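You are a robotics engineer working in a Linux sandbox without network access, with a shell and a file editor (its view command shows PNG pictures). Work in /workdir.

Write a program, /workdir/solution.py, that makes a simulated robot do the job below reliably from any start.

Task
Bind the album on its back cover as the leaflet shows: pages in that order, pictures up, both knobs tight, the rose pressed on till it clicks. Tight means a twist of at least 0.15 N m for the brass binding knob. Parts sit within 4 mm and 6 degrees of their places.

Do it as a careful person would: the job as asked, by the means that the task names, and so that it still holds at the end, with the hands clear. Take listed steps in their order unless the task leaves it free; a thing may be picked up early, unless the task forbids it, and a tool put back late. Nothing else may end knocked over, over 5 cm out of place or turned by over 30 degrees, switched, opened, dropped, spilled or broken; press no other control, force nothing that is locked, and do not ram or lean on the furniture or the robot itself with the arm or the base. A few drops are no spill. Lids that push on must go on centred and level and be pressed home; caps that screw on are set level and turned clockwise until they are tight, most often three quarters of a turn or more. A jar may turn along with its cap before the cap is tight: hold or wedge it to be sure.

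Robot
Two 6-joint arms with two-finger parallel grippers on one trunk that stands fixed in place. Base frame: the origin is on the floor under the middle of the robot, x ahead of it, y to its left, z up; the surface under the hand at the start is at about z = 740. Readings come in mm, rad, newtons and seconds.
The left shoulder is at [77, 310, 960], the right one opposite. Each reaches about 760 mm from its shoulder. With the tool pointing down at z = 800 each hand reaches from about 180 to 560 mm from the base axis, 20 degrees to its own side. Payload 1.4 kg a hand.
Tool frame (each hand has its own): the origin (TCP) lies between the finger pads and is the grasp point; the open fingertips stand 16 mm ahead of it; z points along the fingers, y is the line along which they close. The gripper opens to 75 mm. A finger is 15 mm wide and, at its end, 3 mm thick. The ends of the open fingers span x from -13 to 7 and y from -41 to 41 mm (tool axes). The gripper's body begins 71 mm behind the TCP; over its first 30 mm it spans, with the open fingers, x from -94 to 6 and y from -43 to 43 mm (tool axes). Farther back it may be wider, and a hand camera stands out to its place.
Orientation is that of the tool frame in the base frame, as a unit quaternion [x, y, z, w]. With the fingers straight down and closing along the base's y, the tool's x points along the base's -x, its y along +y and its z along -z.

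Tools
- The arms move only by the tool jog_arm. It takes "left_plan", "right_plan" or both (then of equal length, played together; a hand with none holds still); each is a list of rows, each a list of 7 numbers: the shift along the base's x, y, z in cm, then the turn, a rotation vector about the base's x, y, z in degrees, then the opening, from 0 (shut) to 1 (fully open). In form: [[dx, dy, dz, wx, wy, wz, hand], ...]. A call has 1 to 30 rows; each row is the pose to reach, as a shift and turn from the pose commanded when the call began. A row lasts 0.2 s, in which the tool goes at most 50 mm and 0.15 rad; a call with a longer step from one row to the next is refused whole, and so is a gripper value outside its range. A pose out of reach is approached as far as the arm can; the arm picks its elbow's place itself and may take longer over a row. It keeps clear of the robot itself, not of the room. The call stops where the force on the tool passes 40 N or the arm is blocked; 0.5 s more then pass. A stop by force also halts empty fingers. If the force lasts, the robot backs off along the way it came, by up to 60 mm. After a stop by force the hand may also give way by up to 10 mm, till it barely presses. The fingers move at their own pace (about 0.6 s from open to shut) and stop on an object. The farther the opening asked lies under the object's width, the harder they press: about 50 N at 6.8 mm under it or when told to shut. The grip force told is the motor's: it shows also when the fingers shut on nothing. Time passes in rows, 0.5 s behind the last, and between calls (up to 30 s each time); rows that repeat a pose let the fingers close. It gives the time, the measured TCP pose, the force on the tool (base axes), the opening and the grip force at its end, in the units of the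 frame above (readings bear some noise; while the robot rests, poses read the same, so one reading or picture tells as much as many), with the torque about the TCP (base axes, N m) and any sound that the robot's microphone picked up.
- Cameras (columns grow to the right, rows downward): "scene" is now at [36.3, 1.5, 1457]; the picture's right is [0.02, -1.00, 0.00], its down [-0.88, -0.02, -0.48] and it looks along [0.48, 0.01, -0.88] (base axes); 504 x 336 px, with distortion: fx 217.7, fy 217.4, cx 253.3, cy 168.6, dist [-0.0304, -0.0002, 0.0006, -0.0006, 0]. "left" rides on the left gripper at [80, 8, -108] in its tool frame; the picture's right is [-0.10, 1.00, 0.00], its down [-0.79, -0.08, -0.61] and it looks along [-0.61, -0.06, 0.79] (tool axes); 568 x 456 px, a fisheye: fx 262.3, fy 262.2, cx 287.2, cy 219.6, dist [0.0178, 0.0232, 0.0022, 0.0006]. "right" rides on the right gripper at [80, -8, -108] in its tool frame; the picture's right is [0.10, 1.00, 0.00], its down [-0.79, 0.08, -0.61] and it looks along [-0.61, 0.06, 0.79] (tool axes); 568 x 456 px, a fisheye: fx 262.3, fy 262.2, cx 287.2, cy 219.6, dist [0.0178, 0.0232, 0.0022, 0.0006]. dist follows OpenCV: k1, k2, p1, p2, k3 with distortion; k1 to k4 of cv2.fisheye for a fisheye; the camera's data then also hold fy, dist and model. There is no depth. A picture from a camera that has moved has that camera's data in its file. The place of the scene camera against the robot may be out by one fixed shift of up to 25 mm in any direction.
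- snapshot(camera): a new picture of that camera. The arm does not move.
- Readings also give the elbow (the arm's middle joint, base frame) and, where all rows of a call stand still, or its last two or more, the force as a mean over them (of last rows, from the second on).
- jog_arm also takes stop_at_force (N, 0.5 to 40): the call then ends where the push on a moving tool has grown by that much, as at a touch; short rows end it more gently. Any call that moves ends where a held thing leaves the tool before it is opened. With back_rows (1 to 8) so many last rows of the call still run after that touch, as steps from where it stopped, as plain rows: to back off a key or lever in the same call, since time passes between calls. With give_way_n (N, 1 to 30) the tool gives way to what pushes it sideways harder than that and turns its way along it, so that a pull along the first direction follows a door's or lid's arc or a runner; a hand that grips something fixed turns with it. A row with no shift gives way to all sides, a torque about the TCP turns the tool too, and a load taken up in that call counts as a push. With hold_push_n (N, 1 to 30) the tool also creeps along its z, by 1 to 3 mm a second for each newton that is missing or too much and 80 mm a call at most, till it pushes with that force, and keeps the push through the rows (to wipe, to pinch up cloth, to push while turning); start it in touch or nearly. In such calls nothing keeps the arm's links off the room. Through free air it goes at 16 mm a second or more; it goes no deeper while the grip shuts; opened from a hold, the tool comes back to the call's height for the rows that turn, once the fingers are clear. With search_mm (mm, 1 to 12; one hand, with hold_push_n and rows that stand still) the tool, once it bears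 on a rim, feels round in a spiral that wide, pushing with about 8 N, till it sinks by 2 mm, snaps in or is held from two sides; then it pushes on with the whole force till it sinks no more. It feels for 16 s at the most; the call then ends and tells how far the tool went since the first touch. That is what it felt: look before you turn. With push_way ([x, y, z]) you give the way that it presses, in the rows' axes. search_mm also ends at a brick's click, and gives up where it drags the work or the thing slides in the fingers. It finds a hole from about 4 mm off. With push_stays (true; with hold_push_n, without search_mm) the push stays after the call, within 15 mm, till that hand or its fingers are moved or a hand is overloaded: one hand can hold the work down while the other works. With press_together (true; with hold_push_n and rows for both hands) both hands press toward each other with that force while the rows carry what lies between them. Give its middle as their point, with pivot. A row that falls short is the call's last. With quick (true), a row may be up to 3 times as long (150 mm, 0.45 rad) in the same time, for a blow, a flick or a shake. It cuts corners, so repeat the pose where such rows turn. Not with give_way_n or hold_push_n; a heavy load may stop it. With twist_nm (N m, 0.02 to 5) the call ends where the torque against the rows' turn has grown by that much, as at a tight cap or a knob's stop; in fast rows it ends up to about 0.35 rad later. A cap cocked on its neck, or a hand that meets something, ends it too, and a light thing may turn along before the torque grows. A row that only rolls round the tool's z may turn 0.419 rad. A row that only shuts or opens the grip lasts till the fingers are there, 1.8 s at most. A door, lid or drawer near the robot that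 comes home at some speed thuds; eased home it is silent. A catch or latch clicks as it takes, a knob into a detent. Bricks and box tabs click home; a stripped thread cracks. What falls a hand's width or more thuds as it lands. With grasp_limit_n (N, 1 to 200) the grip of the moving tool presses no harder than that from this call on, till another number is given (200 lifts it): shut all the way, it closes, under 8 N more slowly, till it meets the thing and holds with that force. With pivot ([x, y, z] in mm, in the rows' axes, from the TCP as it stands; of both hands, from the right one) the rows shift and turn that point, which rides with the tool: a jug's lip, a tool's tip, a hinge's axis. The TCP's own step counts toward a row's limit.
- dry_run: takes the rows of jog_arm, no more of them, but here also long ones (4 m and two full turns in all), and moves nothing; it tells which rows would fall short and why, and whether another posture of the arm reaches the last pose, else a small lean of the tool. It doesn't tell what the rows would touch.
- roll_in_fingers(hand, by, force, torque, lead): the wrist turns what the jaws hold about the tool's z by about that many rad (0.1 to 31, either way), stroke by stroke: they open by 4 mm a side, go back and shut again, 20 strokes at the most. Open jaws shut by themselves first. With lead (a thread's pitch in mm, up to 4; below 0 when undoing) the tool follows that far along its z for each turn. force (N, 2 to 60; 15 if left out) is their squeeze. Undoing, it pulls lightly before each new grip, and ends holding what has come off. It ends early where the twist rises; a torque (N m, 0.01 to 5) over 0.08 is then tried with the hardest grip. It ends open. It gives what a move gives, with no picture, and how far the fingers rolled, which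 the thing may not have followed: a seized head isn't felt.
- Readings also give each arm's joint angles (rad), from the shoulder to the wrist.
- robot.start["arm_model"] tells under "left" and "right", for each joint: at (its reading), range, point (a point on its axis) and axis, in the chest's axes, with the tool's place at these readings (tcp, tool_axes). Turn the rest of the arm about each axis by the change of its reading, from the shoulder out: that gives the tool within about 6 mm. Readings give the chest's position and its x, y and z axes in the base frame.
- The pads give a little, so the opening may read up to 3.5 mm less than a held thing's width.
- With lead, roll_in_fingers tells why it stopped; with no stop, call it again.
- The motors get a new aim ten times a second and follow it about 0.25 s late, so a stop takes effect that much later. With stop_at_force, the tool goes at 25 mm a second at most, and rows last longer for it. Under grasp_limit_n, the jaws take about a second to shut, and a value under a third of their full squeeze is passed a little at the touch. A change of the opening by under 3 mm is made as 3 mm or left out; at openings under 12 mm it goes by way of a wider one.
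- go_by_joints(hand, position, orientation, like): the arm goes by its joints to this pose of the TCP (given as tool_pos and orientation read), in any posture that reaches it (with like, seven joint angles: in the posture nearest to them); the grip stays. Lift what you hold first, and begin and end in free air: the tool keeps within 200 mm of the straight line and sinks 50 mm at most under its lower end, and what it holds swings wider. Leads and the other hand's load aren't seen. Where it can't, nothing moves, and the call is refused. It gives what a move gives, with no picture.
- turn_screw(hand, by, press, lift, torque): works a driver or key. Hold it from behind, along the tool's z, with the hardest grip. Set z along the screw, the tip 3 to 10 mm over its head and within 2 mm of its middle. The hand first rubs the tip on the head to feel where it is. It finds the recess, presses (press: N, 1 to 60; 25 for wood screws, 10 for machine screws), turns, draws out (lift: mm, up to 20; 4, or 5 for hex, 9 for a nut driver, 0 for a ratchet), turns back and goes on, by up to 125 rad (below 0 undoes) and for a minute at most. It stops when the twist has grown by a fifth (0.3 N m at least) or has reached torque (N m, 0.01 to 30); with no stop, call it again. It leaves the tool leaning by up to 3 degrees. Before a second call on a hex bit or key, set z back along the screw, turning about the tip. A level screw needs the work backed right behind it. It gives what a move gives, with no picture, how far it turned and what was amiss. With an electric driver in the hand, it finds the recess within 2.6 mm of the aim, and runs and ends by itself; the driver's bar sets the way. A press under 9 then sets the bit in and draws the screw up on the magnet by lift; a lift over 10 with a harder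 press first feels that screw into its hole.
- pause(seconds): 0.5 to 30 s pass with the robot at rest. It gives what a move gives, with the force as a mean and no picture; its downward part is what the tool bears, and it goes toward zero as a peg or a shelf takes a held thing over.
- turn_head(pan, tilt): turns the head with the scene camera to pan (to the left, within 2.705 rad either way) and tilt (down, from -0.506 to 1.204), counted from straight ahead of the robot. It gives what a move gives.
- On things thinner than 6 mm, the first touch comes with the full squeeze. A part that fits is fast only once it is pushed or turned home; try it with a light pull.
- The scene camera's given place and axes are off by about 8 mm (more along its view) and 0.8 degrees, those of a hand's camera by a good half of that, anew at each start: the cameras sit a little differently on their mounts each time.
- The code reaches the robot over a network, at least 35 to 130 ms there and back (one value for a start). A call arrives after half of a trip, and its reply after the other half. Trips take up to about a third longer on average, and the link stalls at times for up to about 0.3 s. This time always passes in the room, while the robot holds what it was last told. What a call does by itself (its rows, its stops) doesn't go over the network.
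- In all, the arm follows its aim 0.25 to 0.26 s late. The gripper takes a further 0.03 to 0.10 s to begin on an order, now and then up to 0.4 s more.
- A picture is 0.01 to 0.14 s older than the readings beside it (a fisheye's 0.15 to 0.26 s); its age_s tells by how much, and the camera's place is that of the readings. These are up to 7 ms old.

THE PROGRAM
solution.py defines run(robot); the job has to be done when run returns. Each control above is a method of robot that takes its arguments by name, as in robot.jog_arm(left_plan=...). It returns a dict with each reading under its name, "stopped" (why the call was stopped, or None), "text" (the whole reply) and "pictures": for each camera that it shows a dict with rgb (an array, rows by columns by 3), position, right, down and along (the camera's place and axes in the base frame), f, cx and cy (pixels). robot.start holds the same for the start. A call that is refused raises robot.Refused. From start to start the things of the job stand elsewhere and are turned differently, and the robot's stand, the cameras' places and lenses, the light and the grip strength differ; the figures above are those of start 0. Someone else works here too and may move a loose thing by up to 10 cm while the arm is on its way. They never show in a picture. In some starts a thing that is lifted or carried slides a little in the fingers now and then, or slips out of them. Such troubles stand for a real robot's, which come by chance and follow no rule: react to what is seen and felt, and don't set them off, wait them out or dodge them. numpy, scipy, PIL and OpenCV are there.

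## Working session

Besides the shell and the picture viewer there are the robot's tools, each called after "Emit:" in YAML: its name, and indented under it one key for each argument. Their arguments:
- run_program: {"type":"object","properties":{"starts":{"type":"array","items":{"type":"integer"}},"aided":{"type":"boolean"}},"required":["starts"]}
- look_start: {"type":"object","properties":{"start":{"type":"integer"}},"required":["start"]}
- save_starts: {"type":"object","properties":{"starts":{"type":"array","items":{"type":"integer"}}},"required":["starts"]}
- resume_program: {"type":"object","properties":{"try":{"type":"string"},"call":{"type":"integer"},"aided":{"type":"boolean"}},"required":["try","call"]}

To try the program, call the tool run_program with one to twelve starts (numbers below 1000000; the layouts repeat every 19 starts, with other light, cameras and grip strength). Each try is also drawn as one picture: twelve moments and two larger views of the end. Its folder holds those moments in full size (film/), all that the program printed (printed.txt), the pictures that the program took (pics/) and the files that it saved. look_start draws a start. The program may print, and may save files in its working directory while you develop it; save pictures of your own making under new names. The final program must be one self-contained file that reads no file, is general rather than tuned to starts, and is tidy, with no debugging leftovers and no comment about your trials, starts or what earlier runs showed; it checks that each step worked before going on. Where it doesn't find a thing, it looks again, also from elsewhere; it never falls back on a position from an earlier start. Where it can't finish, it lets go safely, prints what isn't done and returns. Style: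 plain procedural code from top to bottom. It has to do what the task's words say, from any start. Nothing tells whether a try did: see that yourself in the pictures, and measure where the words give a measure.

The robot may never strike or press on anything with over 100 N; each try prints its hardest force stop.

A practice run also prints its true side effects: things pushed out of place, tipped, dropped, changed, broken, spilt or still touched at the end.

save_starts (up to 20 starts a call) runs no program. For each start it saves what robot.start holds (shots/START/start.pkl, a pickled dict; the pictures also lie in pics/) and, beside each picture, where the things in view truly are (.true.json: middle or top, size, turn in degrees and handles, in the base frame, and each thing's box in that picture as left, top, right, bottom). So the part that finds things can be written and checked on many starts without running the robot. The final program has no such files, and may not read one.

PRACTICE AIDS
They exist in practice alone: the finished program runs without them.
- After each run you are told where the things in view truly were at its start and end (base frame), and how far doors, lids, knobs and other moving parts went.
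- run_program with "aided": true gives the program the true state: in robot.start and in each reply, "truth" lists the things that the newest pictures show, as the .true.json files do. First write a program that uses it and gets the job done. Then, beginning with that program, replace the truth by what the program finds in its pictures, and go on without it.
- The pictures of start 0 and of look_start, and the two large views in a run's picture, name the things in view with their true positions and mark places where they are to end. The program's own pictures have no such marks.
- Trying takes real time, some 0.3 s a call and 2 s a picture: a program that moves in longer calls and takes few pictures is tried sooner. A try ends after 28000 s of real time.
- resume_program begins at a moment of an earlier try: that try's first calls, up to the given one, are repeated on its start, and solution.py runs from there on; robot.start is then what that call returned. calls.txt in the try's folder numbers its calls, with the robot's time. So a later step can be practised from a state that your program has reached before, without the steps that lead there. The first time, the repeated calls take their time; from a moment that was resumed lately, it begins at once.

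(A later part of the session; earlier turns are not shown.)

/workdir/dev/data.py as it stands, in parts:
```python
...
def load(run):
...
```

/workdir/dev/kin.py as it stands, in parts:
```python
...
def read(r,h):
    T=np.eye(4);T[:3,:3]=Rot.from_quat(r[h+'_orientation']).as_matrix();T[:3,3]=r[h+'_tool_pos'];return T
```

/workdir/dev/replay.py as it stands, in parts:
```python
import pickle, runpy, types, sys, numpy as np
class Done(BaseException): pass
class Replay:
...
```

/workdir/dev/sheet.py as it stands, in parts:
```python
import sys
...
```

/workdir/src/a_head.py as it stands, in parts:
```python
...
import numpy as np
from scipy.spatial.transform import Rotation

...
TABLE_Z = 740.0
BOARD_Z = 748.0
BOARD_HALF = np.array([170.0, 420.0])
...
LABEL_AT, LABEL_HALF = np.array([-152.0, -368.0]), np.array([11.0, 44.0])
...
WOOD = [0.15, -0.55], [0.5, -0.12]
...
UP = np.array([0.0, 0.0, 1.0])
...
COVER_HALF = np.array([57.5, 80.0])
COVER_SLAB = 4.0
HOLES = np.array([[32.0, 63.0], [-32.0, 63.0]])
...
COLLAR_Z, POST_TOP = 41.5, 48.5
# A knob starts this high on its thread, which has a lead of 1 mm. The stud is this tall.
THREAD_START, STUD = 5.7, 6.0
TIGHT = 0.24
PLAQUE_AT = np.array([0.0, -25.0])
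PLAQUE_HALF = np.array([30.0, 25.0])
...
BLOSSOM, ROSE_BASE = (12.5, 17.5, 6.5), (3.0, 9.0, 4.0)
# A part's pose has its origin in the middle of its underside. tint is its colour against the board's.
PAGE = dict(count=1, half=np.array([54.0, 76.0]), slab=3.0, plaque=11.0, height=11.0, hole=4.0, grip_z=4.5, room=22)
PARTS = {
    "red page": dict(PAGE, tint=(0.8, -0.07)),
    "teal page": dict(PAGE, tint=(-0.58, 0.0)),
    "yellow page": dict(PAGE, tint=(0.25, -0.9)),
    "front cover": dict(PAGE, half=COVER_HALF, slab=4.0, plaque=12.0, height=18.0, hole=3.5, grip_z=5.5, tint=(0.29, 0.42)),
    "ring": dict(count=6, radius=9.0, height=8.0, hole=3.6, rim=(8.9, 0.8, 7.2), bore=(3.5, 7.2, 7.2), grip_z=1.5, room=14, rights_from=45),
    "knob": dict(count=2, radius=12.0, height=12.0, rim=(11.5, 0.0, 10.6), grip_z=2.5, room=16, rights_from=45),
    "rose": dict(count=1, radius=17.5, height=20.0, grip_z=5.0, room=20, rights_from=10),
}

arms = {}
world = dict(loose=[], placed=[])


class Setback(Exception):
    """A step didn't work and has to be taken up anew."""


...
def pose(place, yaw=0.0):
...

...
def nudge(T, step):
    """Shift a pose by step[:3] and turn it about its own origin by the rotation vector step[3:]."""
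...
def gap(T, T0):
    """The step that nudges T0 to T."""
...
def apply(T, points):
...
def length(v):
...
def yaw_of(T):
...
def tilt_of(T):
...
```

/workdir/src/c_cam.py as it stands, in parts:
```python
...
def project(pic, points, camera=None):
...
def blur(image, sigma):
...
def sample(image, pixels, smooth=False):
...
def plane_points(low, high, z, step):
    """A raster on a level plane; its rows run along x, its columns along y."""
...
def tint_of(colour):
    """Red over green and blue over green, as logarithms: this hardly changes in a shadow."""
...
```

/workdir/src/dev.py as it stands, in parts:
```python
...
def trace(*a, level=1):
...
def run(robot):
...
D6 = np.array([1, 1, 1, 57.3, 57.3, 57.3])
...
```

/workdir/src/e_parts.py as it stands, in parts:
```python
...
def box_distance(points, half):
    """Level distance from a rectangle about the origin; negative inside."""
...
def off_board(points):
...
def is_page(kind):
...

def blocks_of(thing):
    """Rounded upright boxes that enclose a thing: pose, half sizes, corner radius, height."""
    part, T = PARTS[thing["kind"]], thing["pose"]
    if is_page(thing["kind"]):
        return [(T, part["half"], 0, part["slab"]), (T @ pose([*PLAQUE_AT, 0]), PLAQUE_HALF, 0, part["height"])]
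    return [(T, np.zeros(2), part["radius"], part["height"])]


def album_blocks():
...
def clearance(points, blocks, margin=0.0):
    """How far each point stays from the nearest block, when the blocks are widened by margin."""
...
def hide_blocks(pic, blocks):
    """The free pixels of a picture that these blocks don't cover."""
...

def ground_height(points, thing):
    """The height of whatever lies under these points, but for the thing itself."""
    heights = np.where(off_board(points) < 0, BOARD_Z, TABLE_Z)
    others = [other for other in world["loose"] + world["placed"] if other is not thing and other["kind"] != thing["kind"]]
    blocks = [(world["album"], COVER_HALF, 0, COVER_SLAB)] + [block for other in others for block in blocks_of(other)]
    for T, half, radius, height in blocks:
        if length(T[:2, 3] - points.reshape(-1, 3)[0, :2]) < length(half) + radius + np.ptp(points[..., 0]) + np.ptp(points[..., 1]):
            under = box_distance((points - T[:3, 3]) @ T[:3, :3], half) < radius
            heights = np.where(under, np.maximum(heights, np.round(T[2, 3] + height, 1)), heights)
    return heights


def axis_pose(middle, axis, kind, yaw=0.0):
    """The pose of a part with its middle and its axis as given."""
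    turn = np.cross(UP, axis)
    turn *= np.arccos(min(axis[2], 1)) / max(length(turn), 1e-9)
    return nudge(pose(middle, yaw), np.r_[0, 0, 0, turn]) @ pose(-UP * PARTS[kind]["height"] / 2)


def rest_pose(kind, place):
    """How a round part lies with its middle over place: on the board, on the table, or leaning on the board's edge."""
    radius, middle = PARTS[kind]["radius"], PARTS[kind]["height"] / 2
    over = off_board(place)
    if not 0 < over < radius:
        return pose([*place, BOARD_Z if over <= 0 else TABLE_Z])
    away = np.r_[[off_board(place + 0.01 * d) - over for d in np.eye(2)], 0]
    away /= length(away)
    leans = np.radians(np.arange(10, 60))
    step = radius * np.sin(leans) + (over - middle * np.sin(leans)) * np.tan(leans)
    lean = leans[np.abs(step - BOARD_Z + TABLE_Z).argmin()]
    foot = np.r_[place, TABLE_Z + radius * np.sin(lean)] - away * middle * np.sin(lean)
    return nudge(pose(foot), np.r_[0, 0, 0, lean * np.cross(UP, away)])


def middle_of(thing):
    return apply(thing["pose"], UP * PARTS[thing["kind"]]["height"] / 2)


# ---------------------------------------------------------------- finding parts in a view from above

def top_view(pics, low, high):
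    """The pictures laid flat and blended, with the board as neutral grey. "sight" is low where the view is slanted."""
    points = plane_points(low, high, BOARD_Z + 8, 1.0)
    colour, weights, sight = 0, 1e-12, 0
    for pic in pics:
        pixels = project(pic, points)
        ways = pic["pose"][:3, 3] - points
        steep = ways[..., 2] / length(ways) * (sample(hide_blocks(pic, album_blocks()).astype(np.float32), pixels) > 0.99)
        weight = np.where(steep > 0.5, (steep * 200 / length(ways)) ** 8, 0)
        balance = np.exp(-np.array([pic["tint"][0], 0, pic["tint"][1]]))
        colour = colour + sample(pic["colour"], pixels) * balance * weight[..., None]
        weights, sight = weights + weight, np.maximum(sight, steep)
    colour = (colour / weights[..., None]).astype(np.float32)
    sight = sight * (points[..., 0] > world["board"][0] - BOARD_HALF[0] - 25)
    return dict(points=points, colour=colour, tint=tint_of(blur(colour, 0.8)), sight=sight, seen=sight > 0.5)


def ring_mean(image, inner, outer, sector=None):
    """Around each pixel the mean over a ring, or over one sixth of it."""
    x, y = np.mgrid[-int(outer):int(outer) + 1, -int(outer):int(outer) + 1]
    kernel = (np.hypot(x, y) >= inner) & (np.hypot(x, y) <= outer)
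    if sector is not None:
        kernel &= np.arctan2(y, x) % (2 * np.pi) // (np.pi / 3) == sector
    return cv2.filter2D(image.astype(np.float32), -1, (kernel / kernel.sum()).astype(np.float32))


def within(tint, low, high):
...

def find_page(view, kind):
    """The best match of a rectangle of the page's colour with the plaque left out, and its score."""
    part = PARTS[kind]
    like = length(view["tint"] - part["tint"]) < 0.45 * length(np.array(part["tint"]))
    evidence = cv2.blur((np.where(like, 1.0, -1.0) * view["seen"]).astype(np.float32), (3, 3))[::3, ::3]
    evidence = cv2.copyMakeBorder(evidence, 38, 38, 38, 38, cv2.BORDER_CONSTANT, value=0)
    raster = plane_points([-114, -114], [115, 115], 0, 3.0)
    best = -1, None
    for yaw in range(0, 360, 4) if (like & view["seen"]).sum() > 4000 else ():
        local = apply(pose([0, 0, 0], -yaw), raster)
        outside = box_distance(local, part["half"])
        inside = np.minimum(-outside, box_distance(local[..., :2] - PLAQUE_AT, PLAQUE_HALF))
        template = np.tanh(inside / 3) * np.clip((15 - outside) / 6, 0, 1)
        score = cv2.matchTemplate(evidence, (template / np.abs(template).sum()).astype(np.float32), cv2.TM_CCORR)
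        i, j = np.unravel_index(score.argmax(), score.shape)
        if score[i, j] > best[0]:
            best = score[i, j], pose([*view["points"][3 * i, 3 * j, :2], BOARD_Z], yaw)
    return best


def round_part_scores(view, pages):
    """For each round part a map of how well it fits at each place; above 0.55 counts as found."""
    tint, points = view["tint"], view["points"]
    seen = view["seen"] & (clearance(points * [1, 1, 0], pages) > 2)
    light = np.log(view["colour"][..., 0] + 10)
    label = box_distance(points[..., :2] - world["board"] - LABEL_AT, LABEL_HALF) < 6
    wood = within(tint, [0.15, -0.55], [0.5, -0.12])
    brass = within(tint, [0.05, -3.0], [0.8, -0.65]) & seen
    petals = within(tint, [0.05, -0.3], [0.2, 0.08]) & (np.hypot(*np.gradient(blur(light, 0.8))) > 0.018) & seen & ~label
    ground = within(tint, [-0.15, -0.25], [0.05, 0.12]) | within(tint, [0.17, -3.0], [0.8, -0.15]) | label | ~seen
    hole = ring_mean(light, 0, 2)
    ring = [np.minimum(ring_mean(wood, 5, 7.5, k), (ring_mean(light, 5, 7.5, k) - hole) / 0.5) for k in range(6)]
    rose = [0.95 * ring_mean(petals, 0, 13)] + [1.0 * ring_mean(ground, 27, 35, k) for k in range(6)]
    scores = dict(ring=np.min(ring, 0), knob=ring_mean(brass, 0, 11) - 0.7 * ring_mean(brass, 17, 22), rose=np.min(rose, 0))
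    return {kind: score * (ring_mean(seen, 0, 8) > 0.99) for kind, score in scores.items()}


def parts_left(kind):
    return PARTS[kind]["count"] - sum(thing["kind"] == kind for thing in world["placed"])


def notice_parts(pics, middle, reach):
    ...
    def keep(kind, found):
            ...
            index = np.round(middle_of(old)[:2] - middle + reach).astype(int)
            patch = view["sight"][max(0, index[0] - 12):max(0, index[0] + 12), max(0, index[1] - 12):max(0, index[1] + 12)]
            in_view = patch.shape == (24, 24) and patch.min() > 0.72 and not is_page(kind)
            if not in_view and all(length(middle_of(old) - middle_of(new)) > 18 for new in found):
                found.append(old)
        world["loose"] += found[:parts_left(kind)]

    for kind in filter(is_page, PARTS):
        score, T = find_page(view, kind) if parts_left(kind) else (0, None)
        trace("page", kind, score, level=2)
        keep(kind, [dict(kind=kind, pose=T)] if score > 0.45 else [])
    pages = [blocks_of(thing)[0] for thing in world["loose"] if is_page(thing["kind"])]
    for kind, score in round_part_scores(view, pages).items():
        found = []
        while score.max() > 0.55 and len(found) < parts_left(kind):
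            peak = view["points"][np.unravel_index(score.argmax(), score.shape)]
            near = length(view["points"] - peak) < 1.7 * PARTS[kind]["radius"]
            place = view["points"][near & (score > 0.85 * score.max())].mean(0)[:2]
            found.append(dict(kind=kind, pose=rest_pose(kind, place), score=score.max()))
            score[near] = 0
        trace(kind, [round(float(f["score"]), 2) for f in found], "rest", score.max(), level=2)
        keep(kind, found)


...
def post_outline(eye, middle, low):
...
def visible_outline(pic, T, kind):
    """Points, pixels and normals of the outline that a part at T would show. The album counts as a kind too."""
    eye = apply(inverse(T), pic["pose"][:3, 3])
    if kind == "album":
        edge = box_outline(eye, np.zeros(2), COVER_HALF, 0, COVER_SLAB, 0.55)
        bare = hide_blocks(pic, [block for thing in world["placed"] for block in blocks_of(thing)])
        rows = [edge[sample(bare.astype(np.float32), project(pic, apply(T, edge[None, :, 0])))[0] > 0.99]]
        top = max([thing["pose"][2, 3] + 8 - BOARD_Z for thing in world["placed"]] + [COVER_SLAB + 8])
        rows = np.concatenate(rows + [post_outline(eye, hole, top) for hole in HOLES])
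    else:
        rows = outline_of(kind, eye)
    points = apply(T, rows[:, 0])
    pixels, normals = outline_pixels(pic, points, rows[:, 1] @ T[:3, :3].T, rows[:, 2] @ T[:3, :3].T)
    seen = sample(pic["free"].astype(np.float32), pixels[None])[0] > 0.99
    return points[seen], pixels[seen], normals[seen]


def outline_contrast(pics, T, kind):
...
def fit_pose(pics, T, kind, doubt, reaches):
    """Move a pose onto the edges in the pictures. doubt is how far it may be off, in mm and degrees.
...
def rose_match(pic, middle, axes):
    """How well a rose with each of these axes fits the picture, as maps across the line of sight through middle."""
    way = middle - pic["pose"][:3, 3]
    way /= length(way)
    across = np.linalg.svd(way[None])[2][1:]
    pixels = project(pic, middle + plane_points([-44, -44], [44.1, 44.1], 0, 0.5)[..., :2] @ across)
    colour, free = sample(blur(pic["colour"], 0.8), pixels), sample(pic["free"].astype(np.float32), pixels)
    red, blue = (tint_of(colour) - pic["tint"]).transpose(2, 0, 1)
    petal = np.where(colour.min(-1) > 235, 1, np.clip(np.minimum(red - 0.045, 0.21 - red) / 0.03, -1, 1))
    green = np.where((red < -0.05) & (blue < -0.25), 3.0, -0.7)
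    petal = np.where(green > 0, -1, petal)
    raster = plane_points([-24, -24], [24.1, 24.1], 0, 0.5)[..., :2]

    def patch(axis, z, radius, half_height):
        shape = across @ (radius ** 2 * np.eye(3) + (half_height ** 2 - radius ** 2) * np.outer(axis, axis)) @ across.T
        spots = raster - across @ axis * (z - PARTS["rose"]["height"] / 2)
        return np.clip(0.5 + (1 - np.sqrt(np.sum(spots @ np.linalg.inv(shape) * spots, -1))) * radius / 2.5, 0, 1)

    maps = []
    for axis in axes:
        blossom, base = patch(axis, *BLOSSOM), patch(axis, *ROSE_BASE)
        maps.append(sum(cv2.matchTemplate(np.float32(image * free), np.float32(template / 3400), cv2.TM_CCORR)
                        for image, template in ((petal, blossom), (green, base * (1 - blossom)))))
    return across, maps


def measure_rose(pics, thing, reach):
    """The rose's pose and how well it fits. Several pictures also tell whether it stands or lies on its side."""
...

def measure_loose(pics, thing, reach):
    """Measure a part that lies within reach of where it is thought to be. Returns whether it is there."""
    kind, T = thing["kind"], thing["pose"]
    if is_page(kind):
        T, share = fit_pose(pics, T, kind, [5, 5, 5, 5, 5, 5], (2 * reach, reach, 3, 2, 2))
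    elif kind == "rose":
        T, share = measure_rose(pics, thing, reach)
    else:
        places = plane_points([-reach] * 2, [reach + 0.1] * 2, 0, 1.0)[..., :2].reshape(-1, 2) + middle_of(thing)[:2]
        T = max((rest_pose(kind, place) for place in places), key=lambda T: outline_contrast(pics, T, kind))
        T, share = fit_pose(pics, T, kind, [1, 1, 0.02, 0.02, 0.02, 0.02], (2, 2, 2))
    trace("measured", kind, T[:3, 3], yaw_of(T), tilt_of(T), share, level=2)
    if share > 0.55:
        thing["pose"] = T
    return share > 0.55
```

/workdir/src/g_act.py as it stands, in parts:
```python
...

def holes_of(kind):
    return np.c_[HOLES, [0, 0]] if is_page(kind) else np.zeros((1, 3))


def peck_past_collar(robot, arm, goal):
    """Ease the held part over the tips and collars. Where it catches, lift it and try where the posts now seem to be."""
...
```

View /workdir/start0/pics/000_scene.png

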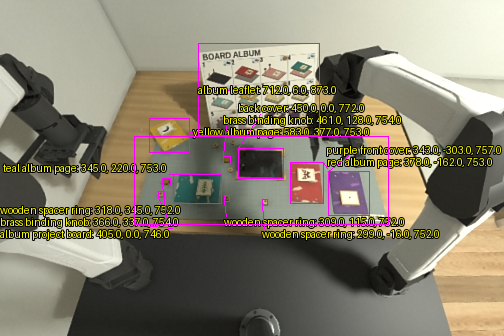

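```bash
cd /workdir && ls runs | tr '\n' ' '; ls runs/018_start11; for r in 018_start11 021_start11; do f=$(ls runs/$r/*.py 2>/dev/null | head -1); echo $f; [ -n "$f" ] && sed -n '/^def measure_album/,/^# ---- development/p' $f | tail -n +7 | cut -c1-220; done; cat dev/state.py; cat dev/t35.py
```

```text
002_start1 003_start0 004_start1 004_start16 005_start10 006_start0 006_start5 007_start0 007_start12 007_start18 007_start5 008_start1 009_start1 010_start8 011_start8 012_start8 013_start8 014_start1 014_start11 015_start1 016_start11 017_start11 018_start11 019_start11 020_start11 021_start11 022_start11 023_start11 024_start11 025_start11 026_start11 calls.txt
film
film.png
log.pkl
pics
printed.txt
solution.py
trace.txt
runs/018_start11/solution.py
    resume(robot, '017_start11_54')
    arm = arms['left']; thing = arm['load']
    goal = world['album'] @ pose([*HOLES[1], 41])
    grip = inverse(thing['in_hand'])
    yaw0 = yaw_of(thing['pose'])
    def tool(a, h): return pose(goal[:3, 3] + h * UP, yaw0 + a) @ grip
    h = 3.1
    def turn(a0, a1, h, opening, **o):
        n = int(abs(a1 - a0) / 8) + 1
        rows = [command_for(arm, nudge(tool(a, h), -LAG)) for a in np.linspace(a0, a1, n + 1)]
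        return send(robot, arm, fill_rows(arm['command'], rows), opening, **o)
    a = 60
    for k in range(9):
        r, ok = turn(a, -80, h, 0, twist_nm=0.25)
        pic = look(robot, arm)
        T, share = fit_pose([pic], nudge(goal, h * UP), 'knob', [1, 1, 2, .1, .1, .1], (4, 3, 2, 2))
        print(k, ok, 'tool', gap(pic['tool'], tool(-80, h)) * D6, 'knob', T[:3, 3] - goal[:3, 3], round(share, 2), arm['force'], arm['moment'], arm['width'], tk('knob', goal[:3, 3]), tk('back', goal[:3, 3]))
        if not ok: print(r['stopped']); break
        h = T[2, 3] - goal[2, 3]
        set_fingers(robot, arm, 34)
        turn(-80, 120, h, 34)
        set_fingers(robot, arm, 0)
        a = 120
# ---- development only
runs/021_start11/solution.py
    resume(robot, '020_start11_66')
    arm = arms['left']; thing = arm['load']
    goal = world['album'] @ pose([*HOLES[1], 41])
    pivot = goal[:3, 3] - reading_error(arm, arm['q'])[:3]
    c0 = arm['command']
    for a in (0, -3, -6, -9, -12, -15, -20, -25, -30):
        T = pose(pivot, a) @ pose(-pivot) @ c0
        r, ok = send(robot, arm, fill_rows(arm['command'], [T, T, T]), 0)
        s = [ln for ln in r['text'].split('\n') if not ln.startswith(('left', 'right', 't:', 'chest', 'head'))]
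        print(a, 'read %.1f' % np.degrees(gap(arm['read'], c0)[5]), arm['moment'], arm['force'], arm['width'], s)
        if a in (-3, -9, -15, -30):
            look(robot, arm); print('   ', tk('knob', goal[:3, 3]), tk('back', goal[:3, 3]), tk('front', goal[:3, 3]))
    set_fingers(robot, arm, 36)
    slide(robot, arm, 40 * UP)
    look(robot, arm)
# ---- development only
"""python3 dev/state.py RUN CALL -> dev/state.pkl with arms/world of that run at that call"""
import sys,pickle,io,contextlib
sys.path.insert(0,'/workdir/dev')
from replay import *
def state(run,call,keep=None):
    def patch(m):
        if keep is not None:
            f=m.look
            def look(robot,arm):
                p=f(robot,arm); p['call']=len(m.LOG); p['load']=dict(arm['load']) if arm['load'] else None; p['width']=arm['width']; keep.append(p); return p
            m.look=look
    with contextlib.redirect_stdout(io.StringIO()):
        m,r=replay(run,call,f'/workdir/runs/{run}/solution.py',patch)
    return m
if __name__=='__main__':
    m=state(sys.argv[1],int(sys.argv[2]))
    pickle.dump((m.arms,m.world),open(f'/workdir/dev/state_{sys.argv[1]}_{sys.argv[2]}.pkl','wb'))
    print({h:(a['load'] or {}).get('kind') for h,a in m.arms.items()},[t['kind'] for t in m.world['placed']])
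from data import *
import itertools,time
m=module(); D=pickle.load(open('rose.pkl','rb'))
for run,w,c,tilt,pics in D:
    m.world.update(w); m.world['loose']=[]
    th=dict(kind='rose',pose=m.pose(c-[3,-4,10]))
    t0=time.time(); T,s=m.measure_rose(pics[-3:],th,10)
    print(run,'all',m.middle_of(dict(th,pose=T))-c,T[:3,2],'%.2f %.1fs'%(s,time.time()-t0))
    for pr in list(itertools.combinations(pics,2))[:6]:
        T2,s=m.measure_rose(list(pr),th,10); print('    pair',m.middle_of(dict(th,pose=T2))-c,T2[:3,2],'%.2f'%s)
    th['pose']=T
    E=[]
    for p in pics:
        T1,s=m.measure_rose([p],th,6); e=m.middle_of(dict(th,pose=T1))-c; way=(c-p['pose'][:3,3])[:2]; way/=m.length(way)
        E.append('%.1f,%.1f/%.2f'%(e[:2]@way,np.cross(way,e[:2]),s))
    print('    single (along,across)',*E)
```

```bash
cd /workdir && head -30 runs/018_start11/printed.txt | cut -c1-330; echo; head -20 runs/021_start11/printed.txt | cut -c1-200; echo; sed -n '/^def measure_album/,/^# ---- development/p' runs/026_start11/solution.py | tail -n +7 | cut -c1-200; head -20 runs/026_start11/printed.txt | cut -c1-250; cat dev/replay.py dev/data.py
```

```text
0 True tool [ 2.34  3.12 -3.7   0.81 -0.1   1.53] knob [1.16 1.09 2.22] 0.93 [ 1.2 -1.   0.4] [ 0.03 -0.19  0.02] 23.8 (array([469., 213., 798.]), -12.0, 0) (array([500., 150., 772.]), -91.0, 0)
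1 True tool [ 0.64 -0.97 -2.67 -0.21 -0.04  0.89] knob [1.13 1.32 1.67] 1.0 [ 1.4 -0.8  0.2] [0.1  0.15 0.08] 23.3 (array([469., 214., 797.]), 148.0, 0) (array([500., 150., 772.]), -91.0, 0)
2 True tool [-0.13 -0.37 -2.06  0.29  0.27  1.41] knob [0.11 0.95 0.5 ] 0.9 [-0.4  0.3  1.9] [ 0.04 -0.25  0.06] 23.8 (array([468., 214., 796.]), -51.0, 0) (array([499., 151., 772.]), -90.0, 0)
3 True tool [-1.03 -3.64 -0.72 -0.62  0.57  0.8 ] knob [ 0.29  0.47 -0.46] 0.88 [ 1.7 -1.6  1.1] [-0.02 -0.08  0.08] 23.3 (array([468., 214., 796.]), 112.0, 0) (array([500., 151., 772.]), -90.0, 0)
4 True tool [-1.05 -4.65  0.19 -1.02  0.12  0.74] knob [ 0.57  0.6  -0.47] 0.97 [ 2.5 -0.7  2.1] [0.05 0.26 0.1 ] 23.3 (array([468., 214., 795.]), -89.0, 0) (array([500., 150., 772.]), -90.0, 0)
5 True tool [ 3.67 10.69 -0.1   2.24 -0.71  1.76] knob [ 0.45  0.61 -1.23] 0.88 [1.3 0.6 1.5] [0.11 0.09 0.08] 23.8 (array([468., 214., 795.]), 75.0, 0) (array([500., 151., 772.]), -90.0, 0)
6 False tool [ -7.18  -8.41   1.05   1.28   2.88 157.74] knob [0.01 0.16 0.29] 0.97 [ 0.1 -0.4 -2.3] [ 0.07  0.09 -0.04] 23.2 (array([468., 213., 795.]), 34.0, 0) (array([500., 151., 772.]), -89.0, 0)
stopped in row 8 (left hand): the torque grew by the amount asked; the commanded pose is now the measured one

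0 read 3.1 [0.04 0.09 0.31] [ 0.99 -0.55  0.65] 23.2 []
-3 read 0.2 [0.03 0.12 0.43] [ 0.83 -0.59  0.12] 23.3 []
    (array([469., 214., 795.]), 19.0, 0) (array([500., 150., 773.]), -91.0, 0) (array([498., 150., 794.]), -93.0, 0)
-6 read -2.7 [0.03 0.12 0.47] [ 0.59 -0.47 -0.09] 23.3 []
-9 read -5.3 [0.06 0.12 0.47] [ 0.83 -0.57  0.56] 23.4 []
    (array([469., 214., 795.]), 16.0, 0) (array([500., 150., 773.]), -91.0, 0) (array([498., 150., 794.]), -93.0, 0)
-12 read -8.3 [0.   0.07 0.5 ] [ 0.3  -0.51  0.4 ] 23.4 []
-15 read -9.3 [0.   0.05 0.44] [1.11 0.05 0.46] 23.5 []
    (array([469., 214., 795.]), 14.0, 0) (array([500., 150., 772.]), -91.0, 0) (array([498., 150., 794.]), -93.0, 0)
-20 read -9.5 [-0.08  0.04  0.4 ] [ 0.5  0.3 -0.1] 23.5 []
-25 read -9.9 [-0.1  -0.01  0.41] [0.7 1.2 0.4] 23.5 []
-30 read -10.0 [-0.09  0.01  0.41] [ 1.1  0.  -0.1] 23.5 []
    (array([469., 214., 795.]), 13.0, 0) (array([500., 150., 772.]), -91.0, 0) (array([498., 150., 794.]), -93.0, 0)

STIFF = np.array([80, 80, 80, 10, 10, 10.])
def run(robot):
    resume(robot, '014_start11_326')
    shift = np.r_[world['album'][:2, 3] - [500, 150], 0]
    thing = [t for t in world['loose'] if t['kind'] == 'rose'][0]
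    thing['pose'] = pose(np.array([408, -200, 748]) + shift)
    target = world['album'] @ pose([*PLAQUE_AT, 49])
    plan = plan_move(thing, target); arm = plan['arm']
    tool = thing['pose'] @ plan['grip']
    travel(robot, arm, nudge(tool, 40 * UP), 55); look(robot, arm)
    come_down(robot, arm, command_for(arm, nudge(tool, 6 * UP - LAG)), [0, 0, 16])
    pic = look(robot, arm)
    slide(robot, arm, gap(nudge(tool, 6 * UP), pic['tool']) - np.r_[6 * UP, 0, 0, 0])
    set_fingers(robot, arm, 0)
    pic = look(robot, arm)
    T = pose(tk('rose', tool[:3, 3])[0] + shift - 10 * UP)
    thing['in_hand'] = inverse(pic['tool']) @ T; arm['load'] = thing
    slide(robot, arm, 20 * UP)
    goal = plan['goal']
    travel(robot, arm, nudge(goal @ inverse(thing['in_hand']), 27 * UP)); look(robot, arm)
    c = command_for(arm, nudge(goal @ inverse(thing['in_hand']), 9 * UP - LAG))
    for k in range(4):
        come_down(robot, arm, c, [0, 0, 16]); pic = look(robot, arm)
        miss = gap(nudge(goal, 9 * UP), pic['tool'] @ thing['in_hand'])
        print(miss * D6, tk('rose', goal[:3, 3]), arm['width'])
        if length(miss[:2]) < 0.8: break
        c = nudge(c, miss / 1.3)
    slide(robot, arm, -11 * UP); pic = look(robot, arm)
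    print(gap(pic['tool'] @ thing['in_hand'], goal) * D6, tk('rose', goal[:3, 3]))
    c = arm['command']; q = solve_joints(arm, c); J = kinematics(arm, q)[1].copy(); J[:3] /= 1000
    for f in (0, 5, 10, 15, 20, 25, 30):
        dq = J.T @ np.r_[0, 0, -f, 0, 0, 0] / STIFF
        T = nudge(c, gap(kinematics(arm, q + dq)[0], kinematics(arm, q)[0]))
        r, ok = send(robot, arm, fill_rows(arm['command'], [T, T, T]))
        print(f, ok, arm['force'], arm['moment'], 'dq', (solve_joints(arm, T) - solve_joints(arm, arm['read'])) * 100, 'tau', -J.T @ np.r_[arm['force'], arm['moment']], extra(r))
        if f in (10, 20, 30):
            pic = look(robot, arm); print('    ', tk('rose', goal[:3, 3]), tk('front', goal[:3, 3]), gap(pic['tool'] @ thing['in_hand'], goal)[:5] * D6[:5], extra(LAST))
    send(robot, arm, fill_rows(arm['command'], [c]))
    slide(robot, arm, 7 * UP); look(robot, arm); print(arm['force'], tk('rose', goal[:3, 3]), tk('front', goal[:3, 3]))
    slide(robot, arm, -7 * UP)
    set_fingers(robot, arm, 55)
    slide(robot, arm, 40 * UP)
    look(robot, arm)
# ---- development only
[-1.23  1.05 -2.06 -0.35 -0.15 -0.16] (array([502., 124., 818.]), -37.0, 0) 34.1
[-1.73 -1.05 -3.51 -0.25  0.29 -0.04] (array([502., 126., 819.]), -37.0, 1) 34.1
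[ 1.64  0.77  4.15  0.03 -0.2  -0.13] (array([499., 125., 811.]), -37.0, 0) 34.1
[0.38 1.11 1.82 0.3  0.04 0.17] (array([500., 124., 814.]), -38.0, 0) 34.1
[ 1.4   0.87  0.39  0.06 -0.47 -0.17] (array([502., 126., 807.]), -38.0, 1)
0 True [0.39 0.24 1.48] [0.02 0.1  0.04] dq [ 0.15  1.3  -0.46  0.43  0.14  0.25] tau [ 0.02  0.88  0.58  0.19  0.08 -0.01] []
5 True [-0.11 -0.17  5.05] [0.01 0.02 0.02] dq [0.15 4.52 2.14 4.78 0.21 0.32] tau [0.01 2.93 1.71 0.45 0.02 0.01] []
10 True [-0.01 -0.71 10.43] [0.11 0.02 0.  ] dq [-0.14  7.75  4.33  9.62 -0.13  0.24] tau [ 0.3   6.12  3.58  0.99 -0.01 -0.03] ['heard: snap']
     (array([501., 126., 806.]), -38.0, 1) (array([501., 151., 793.]), -89.0, 0) [ 1.05  0.55 -1.24 -0.02 -0.36] ['taken']
15 True [-1.08 -1.4  14.5 ] [0.25 0.02 0.03] dq [-0.07 10.28  8.6  12.26  0.19  0.02] tau [ 0.12  8.43  4.78  1.22  0.13 -0.08] []
20 True [-0.62 -0.48 19.16] [0.2  0.01 0.02] dq [ 0.01 14.47  8.77 18.35  0.48  0.38] tau [-0.07 11.29  6.63  1.87  0.15 -0.08] []
     (array([501., 126., 805.]), -38.0, 1) (array([501., 151., 793.]), -89.0, 1) [ 1.22  0.82 -1.63  0.03 -0.1 ] ['taken']
25 True [-0.04 -0.76 23.39] [ 0.22 -0.04  0.02] dq [ 0.07 17.56 11.48 22.49  0.43  0.36] tau [ 0.29 13.86  8.21  2.39  0.03 -0.04] []
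30 True [ 1.04 -0.08 27.53] [ 0.19 -0.06  0.02] dq [-0.1  20.3  13.11 27.63  0.43  0.21] tau [ 0.46 16.46  9.97  3.07 -0.05 -0.01] []
     (array([501., 126., 805.]), -38.0, 1) (array([501., 151., 792.]), -89.0, 1) [ 1.15  0.93 -1.95  0.21 -0.03] ['taken']
[-2.3 -1.9 -0.6] (array([499., 124., 807.]), -38.0, 0) (array([499., 149., 794.]), -89.0, 0)
import pickle, runpy, types, sys, numpy as np
class Done(BaseException): pass
class Replay:
    is_replay=True
    class Refused(Exception): pass
    def __init__(s,run,stop=None):
        s.start,s.log=pickle.load(open(f'/workdir/runs/{run}/log.pkl','rb')); s.i=0; s.stop=stop
    def __getattr__(s,name):
        def call(**k):
            if s.i>=len(s.log) or s.i==s.stop: raise Done()
            n,kk,r=s.log[s.i]
            if n!=name: print('diverged at',s.i,n,name); raise Done()
            s.i+=1
            if isinstance(r,str): raise s.Refused(r)
            return r
        return call
def module(path='/workdir/solution.py'):
    m=types.ModuleType('sol'); exec(compile(open(path).read(),path,'exec'),m.__dict__); return m
def replay(run,stop=None,path='/workdir/solution.py',patch=None):
    m=module(path); r=Replay(run,stop)
    if patch: patch(m)
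    try: m.run(r)
    except Done: pass
    return m,r
import sys,pickle,json,numpy as np,cv2
sys.path.insert(0,'/workdir/dev')
from replay import module
np.set_printoptions(precision=2,suppress=True,linewidth=200)
def load(run):
    pics,world=pickle.load(open(f'/workdir/dev/pics_{run}.pkl','rb'))
    for p in pics:
        p['colour']=p['rgb'].astype(np.float32); p['grey']=p['colour']@np.array([.3,.55,.15],np.float32)
    s=int(run.split('start')[1])%19
    th={}
    for c in ['scene','left','right']:
        for t in json.load(open(f'/workdir/shots/{s}/pics/000_{c}.true.json'))['things']: th[(t['name'],tuple(t['centre']))]=t
    th=list(th.values())
    mat=[t for t in th if 'board' in t['name']][0]
    off=np.r_[world['board']-mat['centre'][:2],0]
    for t in th: t['centre']=np.array(t['centre'])+off
    return pics,world,th
def show(im,name='a'):
    cv2.imwrite(f'/workdir/pics/{name}.png',np.clip(im,0,255).astype(np.uint8)[...,::-1] if im.ndim==3 else np.clip(im,0,255).astype(np.uint8))
def tile(ims,cols):
    H=max(i.shape[0] for i in ims);W=max(i.shape[1] for i in ims)
    out=np.zeros((H*((len(ims)+cols-1)//cols),W*cols,3),np.float32)
    for k,i in enumerate(ims):
        if i.ndim==2: i=np.dstack([i]*3)
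        out[k//cols*H:k//cols*H+i.shape[0],k%cols*W:k%cols*W+i.shape[1]]=i
    return out
def setup(m,run):
    pics,w,th=load(run)
    m.world.update(jig=w['jig'],board=w['board'],album=m.pose([*w['jig'],748]),loose=[],placed=[])
    for p in pics: p['edges']=m.blur(np.sqrt(p['colour']+2),0.6)@m.EDGE_CHANNELS
    return pics,th
KEY={'red page':'red','teal page':'teal','yellow page':'yellow','front cover':'purple','ring':'ring','knob':'knob','rose':'rose'}
def true_of(m,th,t):
    return min([x for x in th if KEY[t['kind']] in x['name'] and 'shirt' not in x['name'] and 'glove' not in x['name']],key=lambda x:m.length(x['centre']-m.middle_of(t)))
def overlay(m,p,T,kind,P=None,h=40,z=4,image=None):
    c=m.project(p,T[:3,3]+[0,0,6] if P is None else P); u,v=np.clip(np.round(c).astype(int),h,[567-h,455-h])
    im=cv2.resize((p['colour'] if image is None else image)[v-h:v+h,u-h:u+h],None,fx=z,fy=z,interpolation=cv2.INTER_CUBIC)
    for q in m.visible_outline(p,T,kind)[1]:
        x,y=((q-[u-h,v-h]+0.5)*z-0.5).round().astype(int); cv2.circle(im,(int(x),int(y)),1,(0,255,255),-1)
    return im
```

```bash
cd /workdir && ls runs/026_start11/pics | tail -4; python3 - <<'E'
import glob,subprocess
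f=sorted(glob.glob('runs/026_start11/pics/*.png'))
g=sorted(glob.glob('runs/021_start11/pics/*.png'))
print(len(f),len(g))
subprocess.run(['python3','dev/sheet.py','pics/a.png','2','1.0',f[-1],f[-6],f[0],g[-1]])
import pickle,numpy as np
s=pickle.load(open('shots/0/start.pkl','rb'))
print(np.round(s['arm_model']['left']['range'],2).tolist())
st,log=pickle.load(open('runs/026_start11/log.pkl','rb'))
print([k for k in log[-1][2].keys()])
E
```

```text
401_right.json
401_right.png
405_right.json
405_right.png
14 6
[[-2.58, 3.02], [-1.54, 2.06], [0.0, 0.0], [0.03, 3.05], [-1.54, 1.54], [0.03, 3.11], [-2.06, 2.06]]
['stopped', 'text', 'taken', 'truth', 'pictures']
```

View /workdir/pics/a.png

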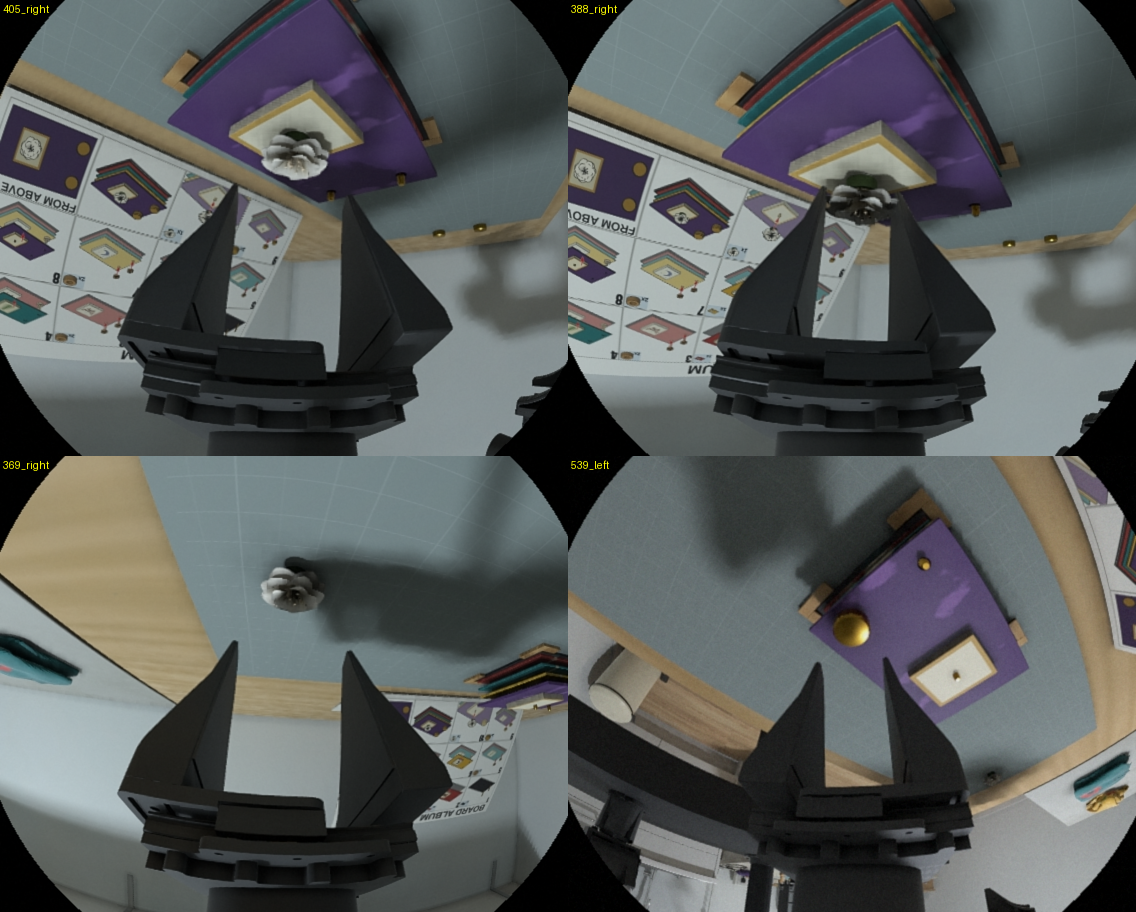

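```bash
cd /workdir && cp -r src /tmp/src_bak_ctx5 && python3 - <<'E'
import re
p='src/e_parts.py'; s=open(p).read()
a=s.index('def ground_height'); b=s.index('def middle_of')
s=s[:a]+'''def ground_height(points, thing):
    """The height of whatever the thing could lie on at these points."""
    heights = np.where(off_board(points) < 0, BOARD_Z, TABLE_Z)
    kind, flat = thing["kind"], points.reshape(-1, 3)[:, :2]
    below = [other for other in world["loose"] if other["kind"] != kind and is_page(other["kind"])
             and (not is_page(kind) or list(PARTS).index(other["kind"]) > list(PARTS).index(kind))]
    blocks = [(world["album"], COVER_HALF, 0, COVER_SLAB)] + [b for other in below + world["placed"] for b in blocks_of(other)]
    for T, half, radius, height in blocks + album_blocks()[1:3] * is_page(kind):
        if length(T[:2, 3] - flat[0]) < length(half) + radius + length(np.ptp(flat, axis=0)):
            under = box_distance((points - T[:3, 3]) @ T[:3, :3], half) < radius
            heights = np.where(under, np.maximum(heights, np.round(T[2, 3] + height, 1)), heights)
    return heights


def axis_pose(middle, axis, kind, yaw=0.0):
    """The pose of a part with its middle and its axis as given."""
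    turn = np.cross(UP, axis)
    turn *= np.arccos(min(axis[2], 1)) / max(length(turn), 1e-9)
    return nudge(pose(middle, yaw), np.r_[0, 0, 0, turn]) @ pose(-UP * PARTS[kind]["height"] / 2)


def rest_pose(thing, place, yaw=0.0):
    """How a part comes to rest with its middle over place: flat, or leaning on an edge."""
    kind = thing["kind"]
    half, radius = PARTS[kind].get("half", np.zeros(2)), PARTS[kind].get("radius", 0)
    under = plane_points(-half - radius, half + radius + 0.1, 0, 2.0 if is_page(kind) else 1.0).reshape(-1, 3)
    under = under[box_distance(under, half) <= radius]
    spots = apply(pose([0, 0, 0], yaw), under)
    heights = ground_height(spots + [*place, 0], thing)
    if np.ptp(heights) < 1.5:
        return pose([*place, heights.max()], yaw)
    slope = linprog([0, 0, 1], -spots - UP, -heights, bounds=(None, None)).x[:2]
    if length(slope) < 0.01:
        return pose([*place, heights.max()], yaw)
    downhill = np.r_[-slope / length(slope), 0]
    leans = np.radians(np.arange(0, 48, 1.5))
    poses = [axis_pose([*place, 0], UP * np.cos(lean) + downhill * np.sin(lean), kind, yaw) for lean in leans]
    points = np.array([apply(T, under) for T in poses])
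    lifts = (ground_height(points, thing) - points[..., 2]).max(1)
    return nudge(poses[lifts.argmin()], UP * lifts.min())


'''+s[b:]

a=s.index('def top_view'); b=s.index('def ring_mean')
s=s[:a]+'''def top_view(pics, low, high):
    """The pictures laid flat and blended, with the board as neutral grey. "sight" is low where the view is slanted."""
    points = plane_points(low, high, BOARD_Z + 8, 1.0)
    on_album = box_distance(points[..., :2] - world["album"][:2, 3], COVER_HALF) < 0
    tops = [thing["pose"][2, 3] + PARTS[thing["kind"]]["slab"] for thing in world["placed"] if is_page(thing["kind"])]
    points[on_album, 2] = max(tops, default=BOARD_Z + COVER_SLAB) + 8
    colour, weights, sight = 0, 1e-12, 0
    for pic in pics:
        pixels = project(pic, points)
        ways = pic["pose"][:3, 3] - points
        free, bare = (sample(np.float32(mask), pixels) > 0.99 for mask in (pic["free"], hide_blocks(pic, album_blocks()[1:])))
        steep = ways[..., 2] / length(ways) * np.where(on_album, free, bare)
        weight = np.where(steep > 0.5, (steep * 200 / length(ways)) ** 8, 0)
        balance = np.exp(-np.array([pic["tint"][0], 0, pic["tint"][1]]))
        colour = colour + sample(pic["colour"], pixels) * balance * weight[..., None]
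        weights, sight = weights + weight, np.maximum(sight, steep)
    colour = (colour / weights[..., None]).astype(np.float32)
    sight = sight * (points[..., 0] > world["board"][0] - BOARD_HALF[0] - 25)
    return dict(points=points, colour=colour, tint=tint_of(blur(colour, 0.8)), sight=sight, seen=sight > 0.5)


'''+s[b:]

a=s.index('def find_page'); b=s.index('def parts_left')
s=s[:a]+'''def find_page(view, kind):
    """The best match of a rectangle of the page's colour with the plaque left out: score, place and yaw."""
    part = PARTS[kind]
    like = length(view["tint"] - part["tint"]) < 0.45 * length(np.array(part["tint"]))
    evidence = cv2.blur((np.where(like, 1.0, -1.0) * view["seen"]).astype(np.float32), (3, 3))[::3, ::3]
    evidence = cv2.copyMakeBorder(evidence, 38, 38, 38, 38, cv2.BORDER_CONSTANT, value=0)
    raster = plane_points([-114, -114], [115, 115], 0, 3.0)
    best = -1, None, None
    for yaw in range(0, 360, 4) if (like & view["seen"]).sum() > 4000 else ():
        local = apply(pose([0, 0, 0], -yaw), raster)
        outside = box_distance(local, part["half"])
        inside = np.minimum(-outside, box_distance(local[..., :2] - PLAQUE_AT, PLAQUE_HALF))
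        template = np.tanh(inside / 3) * np.clip((15 - outside) / 6, 0, 1)
        score = cv2.matchTemplate(evidence, (template / np.abs(template).sum()).astype(np.float32), cv2.TM_CCORR)
        i, j = np.unravel_index(score.argmax(), score.shape)
        if score[i, j] > best[0]:
            best = score[i, j], view["points"][3 * i, 3 * j, :2], yaw
    return best


def round_part_scores(view):
    """For each round part a map of how well it fits at each place; above 0.55 counts as found."""
    tint, points = view["tint"], view["points"] * [1, 1, 0]
    pages = [blocks_of(thing)[0] for thing in world["loose"] if is_page(thing["kind"])]
    on_pages, on_album = clearance(points, pages) < 2, clearance(points, album_blocks()[:1]) < 0
    seen = view["seen"] & ~on_pages & ~(on_album & (parts_left("front cover") > 0))
    light = np.log(view["colour"][..., 0] + 10)
    label = box_distance(points[..., :2] - world["board"] - LABEL_AT, LABEL_HALF) < 6
    wood = within(tint, *WOOD)
    brass = within(tint, [0.05, -3.0], [0.8, -0.65]) & seen
    petals = within(tint, [0.05, -0.3], [0.2, 0.08]) & (np.hypot(*np.gradient(blur(light, 0.8))) > 0.018) & seen & ~label
    ground = within(tint, [-0.15, -0.25], [0.05, 0.12]) | within(tint, [0.17, -3.0], [0.8, -0.15]) | label | on_album | ~seen
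    hole = ring_mean(light, 0, 2)
    alone = (on_pages | on_album) * (0.7 - 2 * ring_mean(wood, 12, 15))
    ring = [np.minimum(ring_mean(wood, 5, 7.5, k), np.maximum((ring_mean(light, 5, 7.5, k) - hole) / 0.5, alone)) for k in range(6)]
    rose = [0.95 * ring_mean(petals, 0, 13)] + [ring_mean(ground, 27, 35, k) for k in range(6)]
    scores = dict(ring=np.min(ring, 0), knob=ring_mean(brass, 0, 11) - 0.7 * ring_mean(brass, 17, 22), rose=np.min(rose, 0))
    possible = (ring_mean(view["seen"], 0, 8) > 0.99) & (clearance(points, album_blocks()[1:3]) > 6)
    return {kind: score * possible for kind, score in scores.items()}


'''+s[b:]

s=s.replace('''        score, T = find_page(view, kind) if parts_left(kind) else (0, None)
        trace("page", kind, score, level=2)
        keep(kind, [dict(kind=kind, pose=T)] if score > 0.45 else [])
    pages = [blocks_of(thing)[0] for thing in world["loose"] if is_page(thing["kind"])]
    for kind, score in round_part_scores(view, pages).items():''','''        score, place, yaw = find_page(view, kind) if parts_left(kind) else (0, None, None)
        trace("page", kind, score, level=2)
        keep(kind, [dict(kind=kind, pose=pose([*place, BOARD_Z], yaw))] if score > 0.45 else [])
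    for kind, score in round_part_scores(view).items():''')
s=s.replace('''            near = length(view["points"] - peak) < 1.7 * PARTS[kind]["radius"]''','''            near = length((view["points"] - peak)[..., :2]) < 1.7 * PARTS[kind]["radius"]''')
s=s.replace('pose=rest_pose(kind, place), score=score.max()','pose=rest_pose(dict(kind=kind), place), score=score.max()')

s=s.replace('''        rows = np.concatenate(rows + [post_outline(eye, hole, top) for hole in HOLES])''','''        rows = np.concatenate(rows + [post_outline(eye, hole, top) for hole in HOLES[2 - parts_left("knob"):]])''')
s=s.replace('''    petal = np.where(colour.min(-1) > 235, 1, np.clip''','''    petal = np.where((colour.max(-1) > 240) & (blue > -0.15), 1, np.clip''')
a=s.index('def measure_loose')
s=s[:a]+'''def measure_loose(pics, thing, reach):
    """Measure a part that lies within reach of where it is thought to be. Returns whether it is there."""
    kind, T = thing["kind"], thing["pose"]
    if is_page(kind):
        starts = T, rest_pose(thing, middle_of(thing)[:2], yaw_of(T))
        T, share = max((fit_pose(pics, T, kind, [5] * 6, (2 * reach, reach, 3, 2, 2)) for T in starts), key=lambda fit: fit[1])
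    elif kind == "rose":
        T, share = measure_rose(pics, thing, reach)
    else:
        shifts = plane_points([-reach] * 2, [reach + 0.1] * 2, 0, 1.0).reshape(-1, 3)
        poses = [nudge(T, s) if thing.get("on_post") else rest_pose(thing, (middle_of(thing) + s)[:2]) for s in shifts]
        T = max(poses, key=lambda T: outline_contrast(pics, T, kind))
        T, share = fit_pose(pics, T, kind, FLAT_DOUBT if tilt_of(T) < 1 else [1, 1, 1, 3, 3, 0.02], (2, 2, 2))
    trace("measured", kind, T[:3, 3], yaw_of(T), tilt_of(T), share, level=2)
    if share > 0.55:
        thing["pose"] = T
    return share > 0.55


def measure_album(pics):
    T, share = fit_pose(pics, world["album"], "album", [1, 1, 0.02, 0.02, 0.02, 0.6], (4, 3, 2, 2))
    trace("album", T[:2, 3] - world["jig"], yaw_of(T), share, level=2)
    if share > 0.5:
        world["album"] = T


def is_at(pics, kind, goal):
    """Whether the pictures show a part of this kind at the pose goal."""
    if kind == "rose":
        T, share = measure_rose(pics[-1:], dict(kind=kind, pose=goal), 6)
    else:
        T, share = fit_pose(pics, goal, kind, [2] * 6 if is_page(kind) else FLAT_DOUBT, (4, 3, 2, 2))
    trace("is at", kind, gap(T, goal) * D6, share)
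    miss = apply(T, holes_of(kind)) - apply(goal, holes_of(kind))
    return share > 0.55 and length(miss).max() < 3.5 and tilt_of(T) < 3


'''
s=s.replace('''def blocks_of(thing):''','''def holes_of(kind):
    return np.c_[HOLES, [0, 0]] if is_page(kind) else np.zeros((1, 3))


def blocks_of(thing):''')
open(p,'w').write(s)

p='src/a_head.py'; s=open(p).read()
s=s.replace('from scipy.spatial.transform','from scipy.optimize import linprog\nfrom scipy.spatial.transform')
s=s.replace('''# A knob starts this high on its thread, which has a lead of 1 mm. The stud is this tall.
THREAD_START, STUD = 5.7, 6.0
TIGHT = 0.24
''','''# A knob starts this high on its thread, which has a lead of 1 mm. It is turned to this twist (N m).
THREAD_START, TIGHT = 5.7, 0.24
''')
a=s.index("# A part's pose has"); b=s.index('arms = {}')
s=s[:a]+'''# A part's pose has its origin in the middle of its underside. tint is its colour against the board's.
# ledges are where it can catch on its way down: height above the board, play, and how far it sinks once past.
PAGE = dict(count=1, half=np.array([54.0, 76.0]), slab=3.0, plaque=11.0, height=11.0, hole=4.0, grip_z=4.5, room=22,
            ledges=[(POST_TOP, 2.0, 2), (COLLAR_Z, 1.0, 2)])
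PARTS = {
    "red page": dict(PAGE, tint=(0.8, -0.07)),
    "teal page": dict(PAGE, tint=(-0.58, 0.0)),
    "yellow page": dict(PAGE, tint=(0.25, -0.9)),
    "front cover": dict(PAGE, half=COVER_HALF, slab=4.0, plaque=12.0, height=18.0, hole=3.5, grip_z=5.5, tint=(0.29, 0.42),
                        ledges=[(POST_TOP, 1.5, 2), (COLLAR_Z, 0.5, 2)]),
    "ring": dict(count=6, radius=9.0, height=8.0, rim=(8.9, 0.8, 7.2), bore=(3.5, 7.2, 7.2), grip_z=1.5, room=14, rights_from=45,
                 ledges=[(POST_TOP, 1.6, 2), (COLLAR_Z, 0.6, 2)]),
    "knob": dict(count=2, radius=12.0, height=12.0, rim=(11.5, 0.0, 10.6), grip_z=2.5, room=16, rights_from=45,
                 ledges=[(POST_TOP, 1.3, 0.9)]),
    "rose": dict(count=1, radius=17.5, height=20.0, grip_z=5.0, room=20, rights_from=10, ledges=[(55.0, 2.2, 2.5)]),
}
FLAT_DOUBT = [1.5, 1.5, 0.02, 0.02, 0.02, 0.02]

'''+s[b:]
open(p,'w').write(s)
E
grep -n '"hole"' src/*.py
```

```text
src/e_parts.py:250:        rows += [round_outline(eye, hole, part["hole"], part["slab"], part["slab"], 12) for hole in HOLES]
src/g_act.py:114:    holes, bore = holes_of(thing["kind"]), PARTS[thing["kind"]]["hole"]
```

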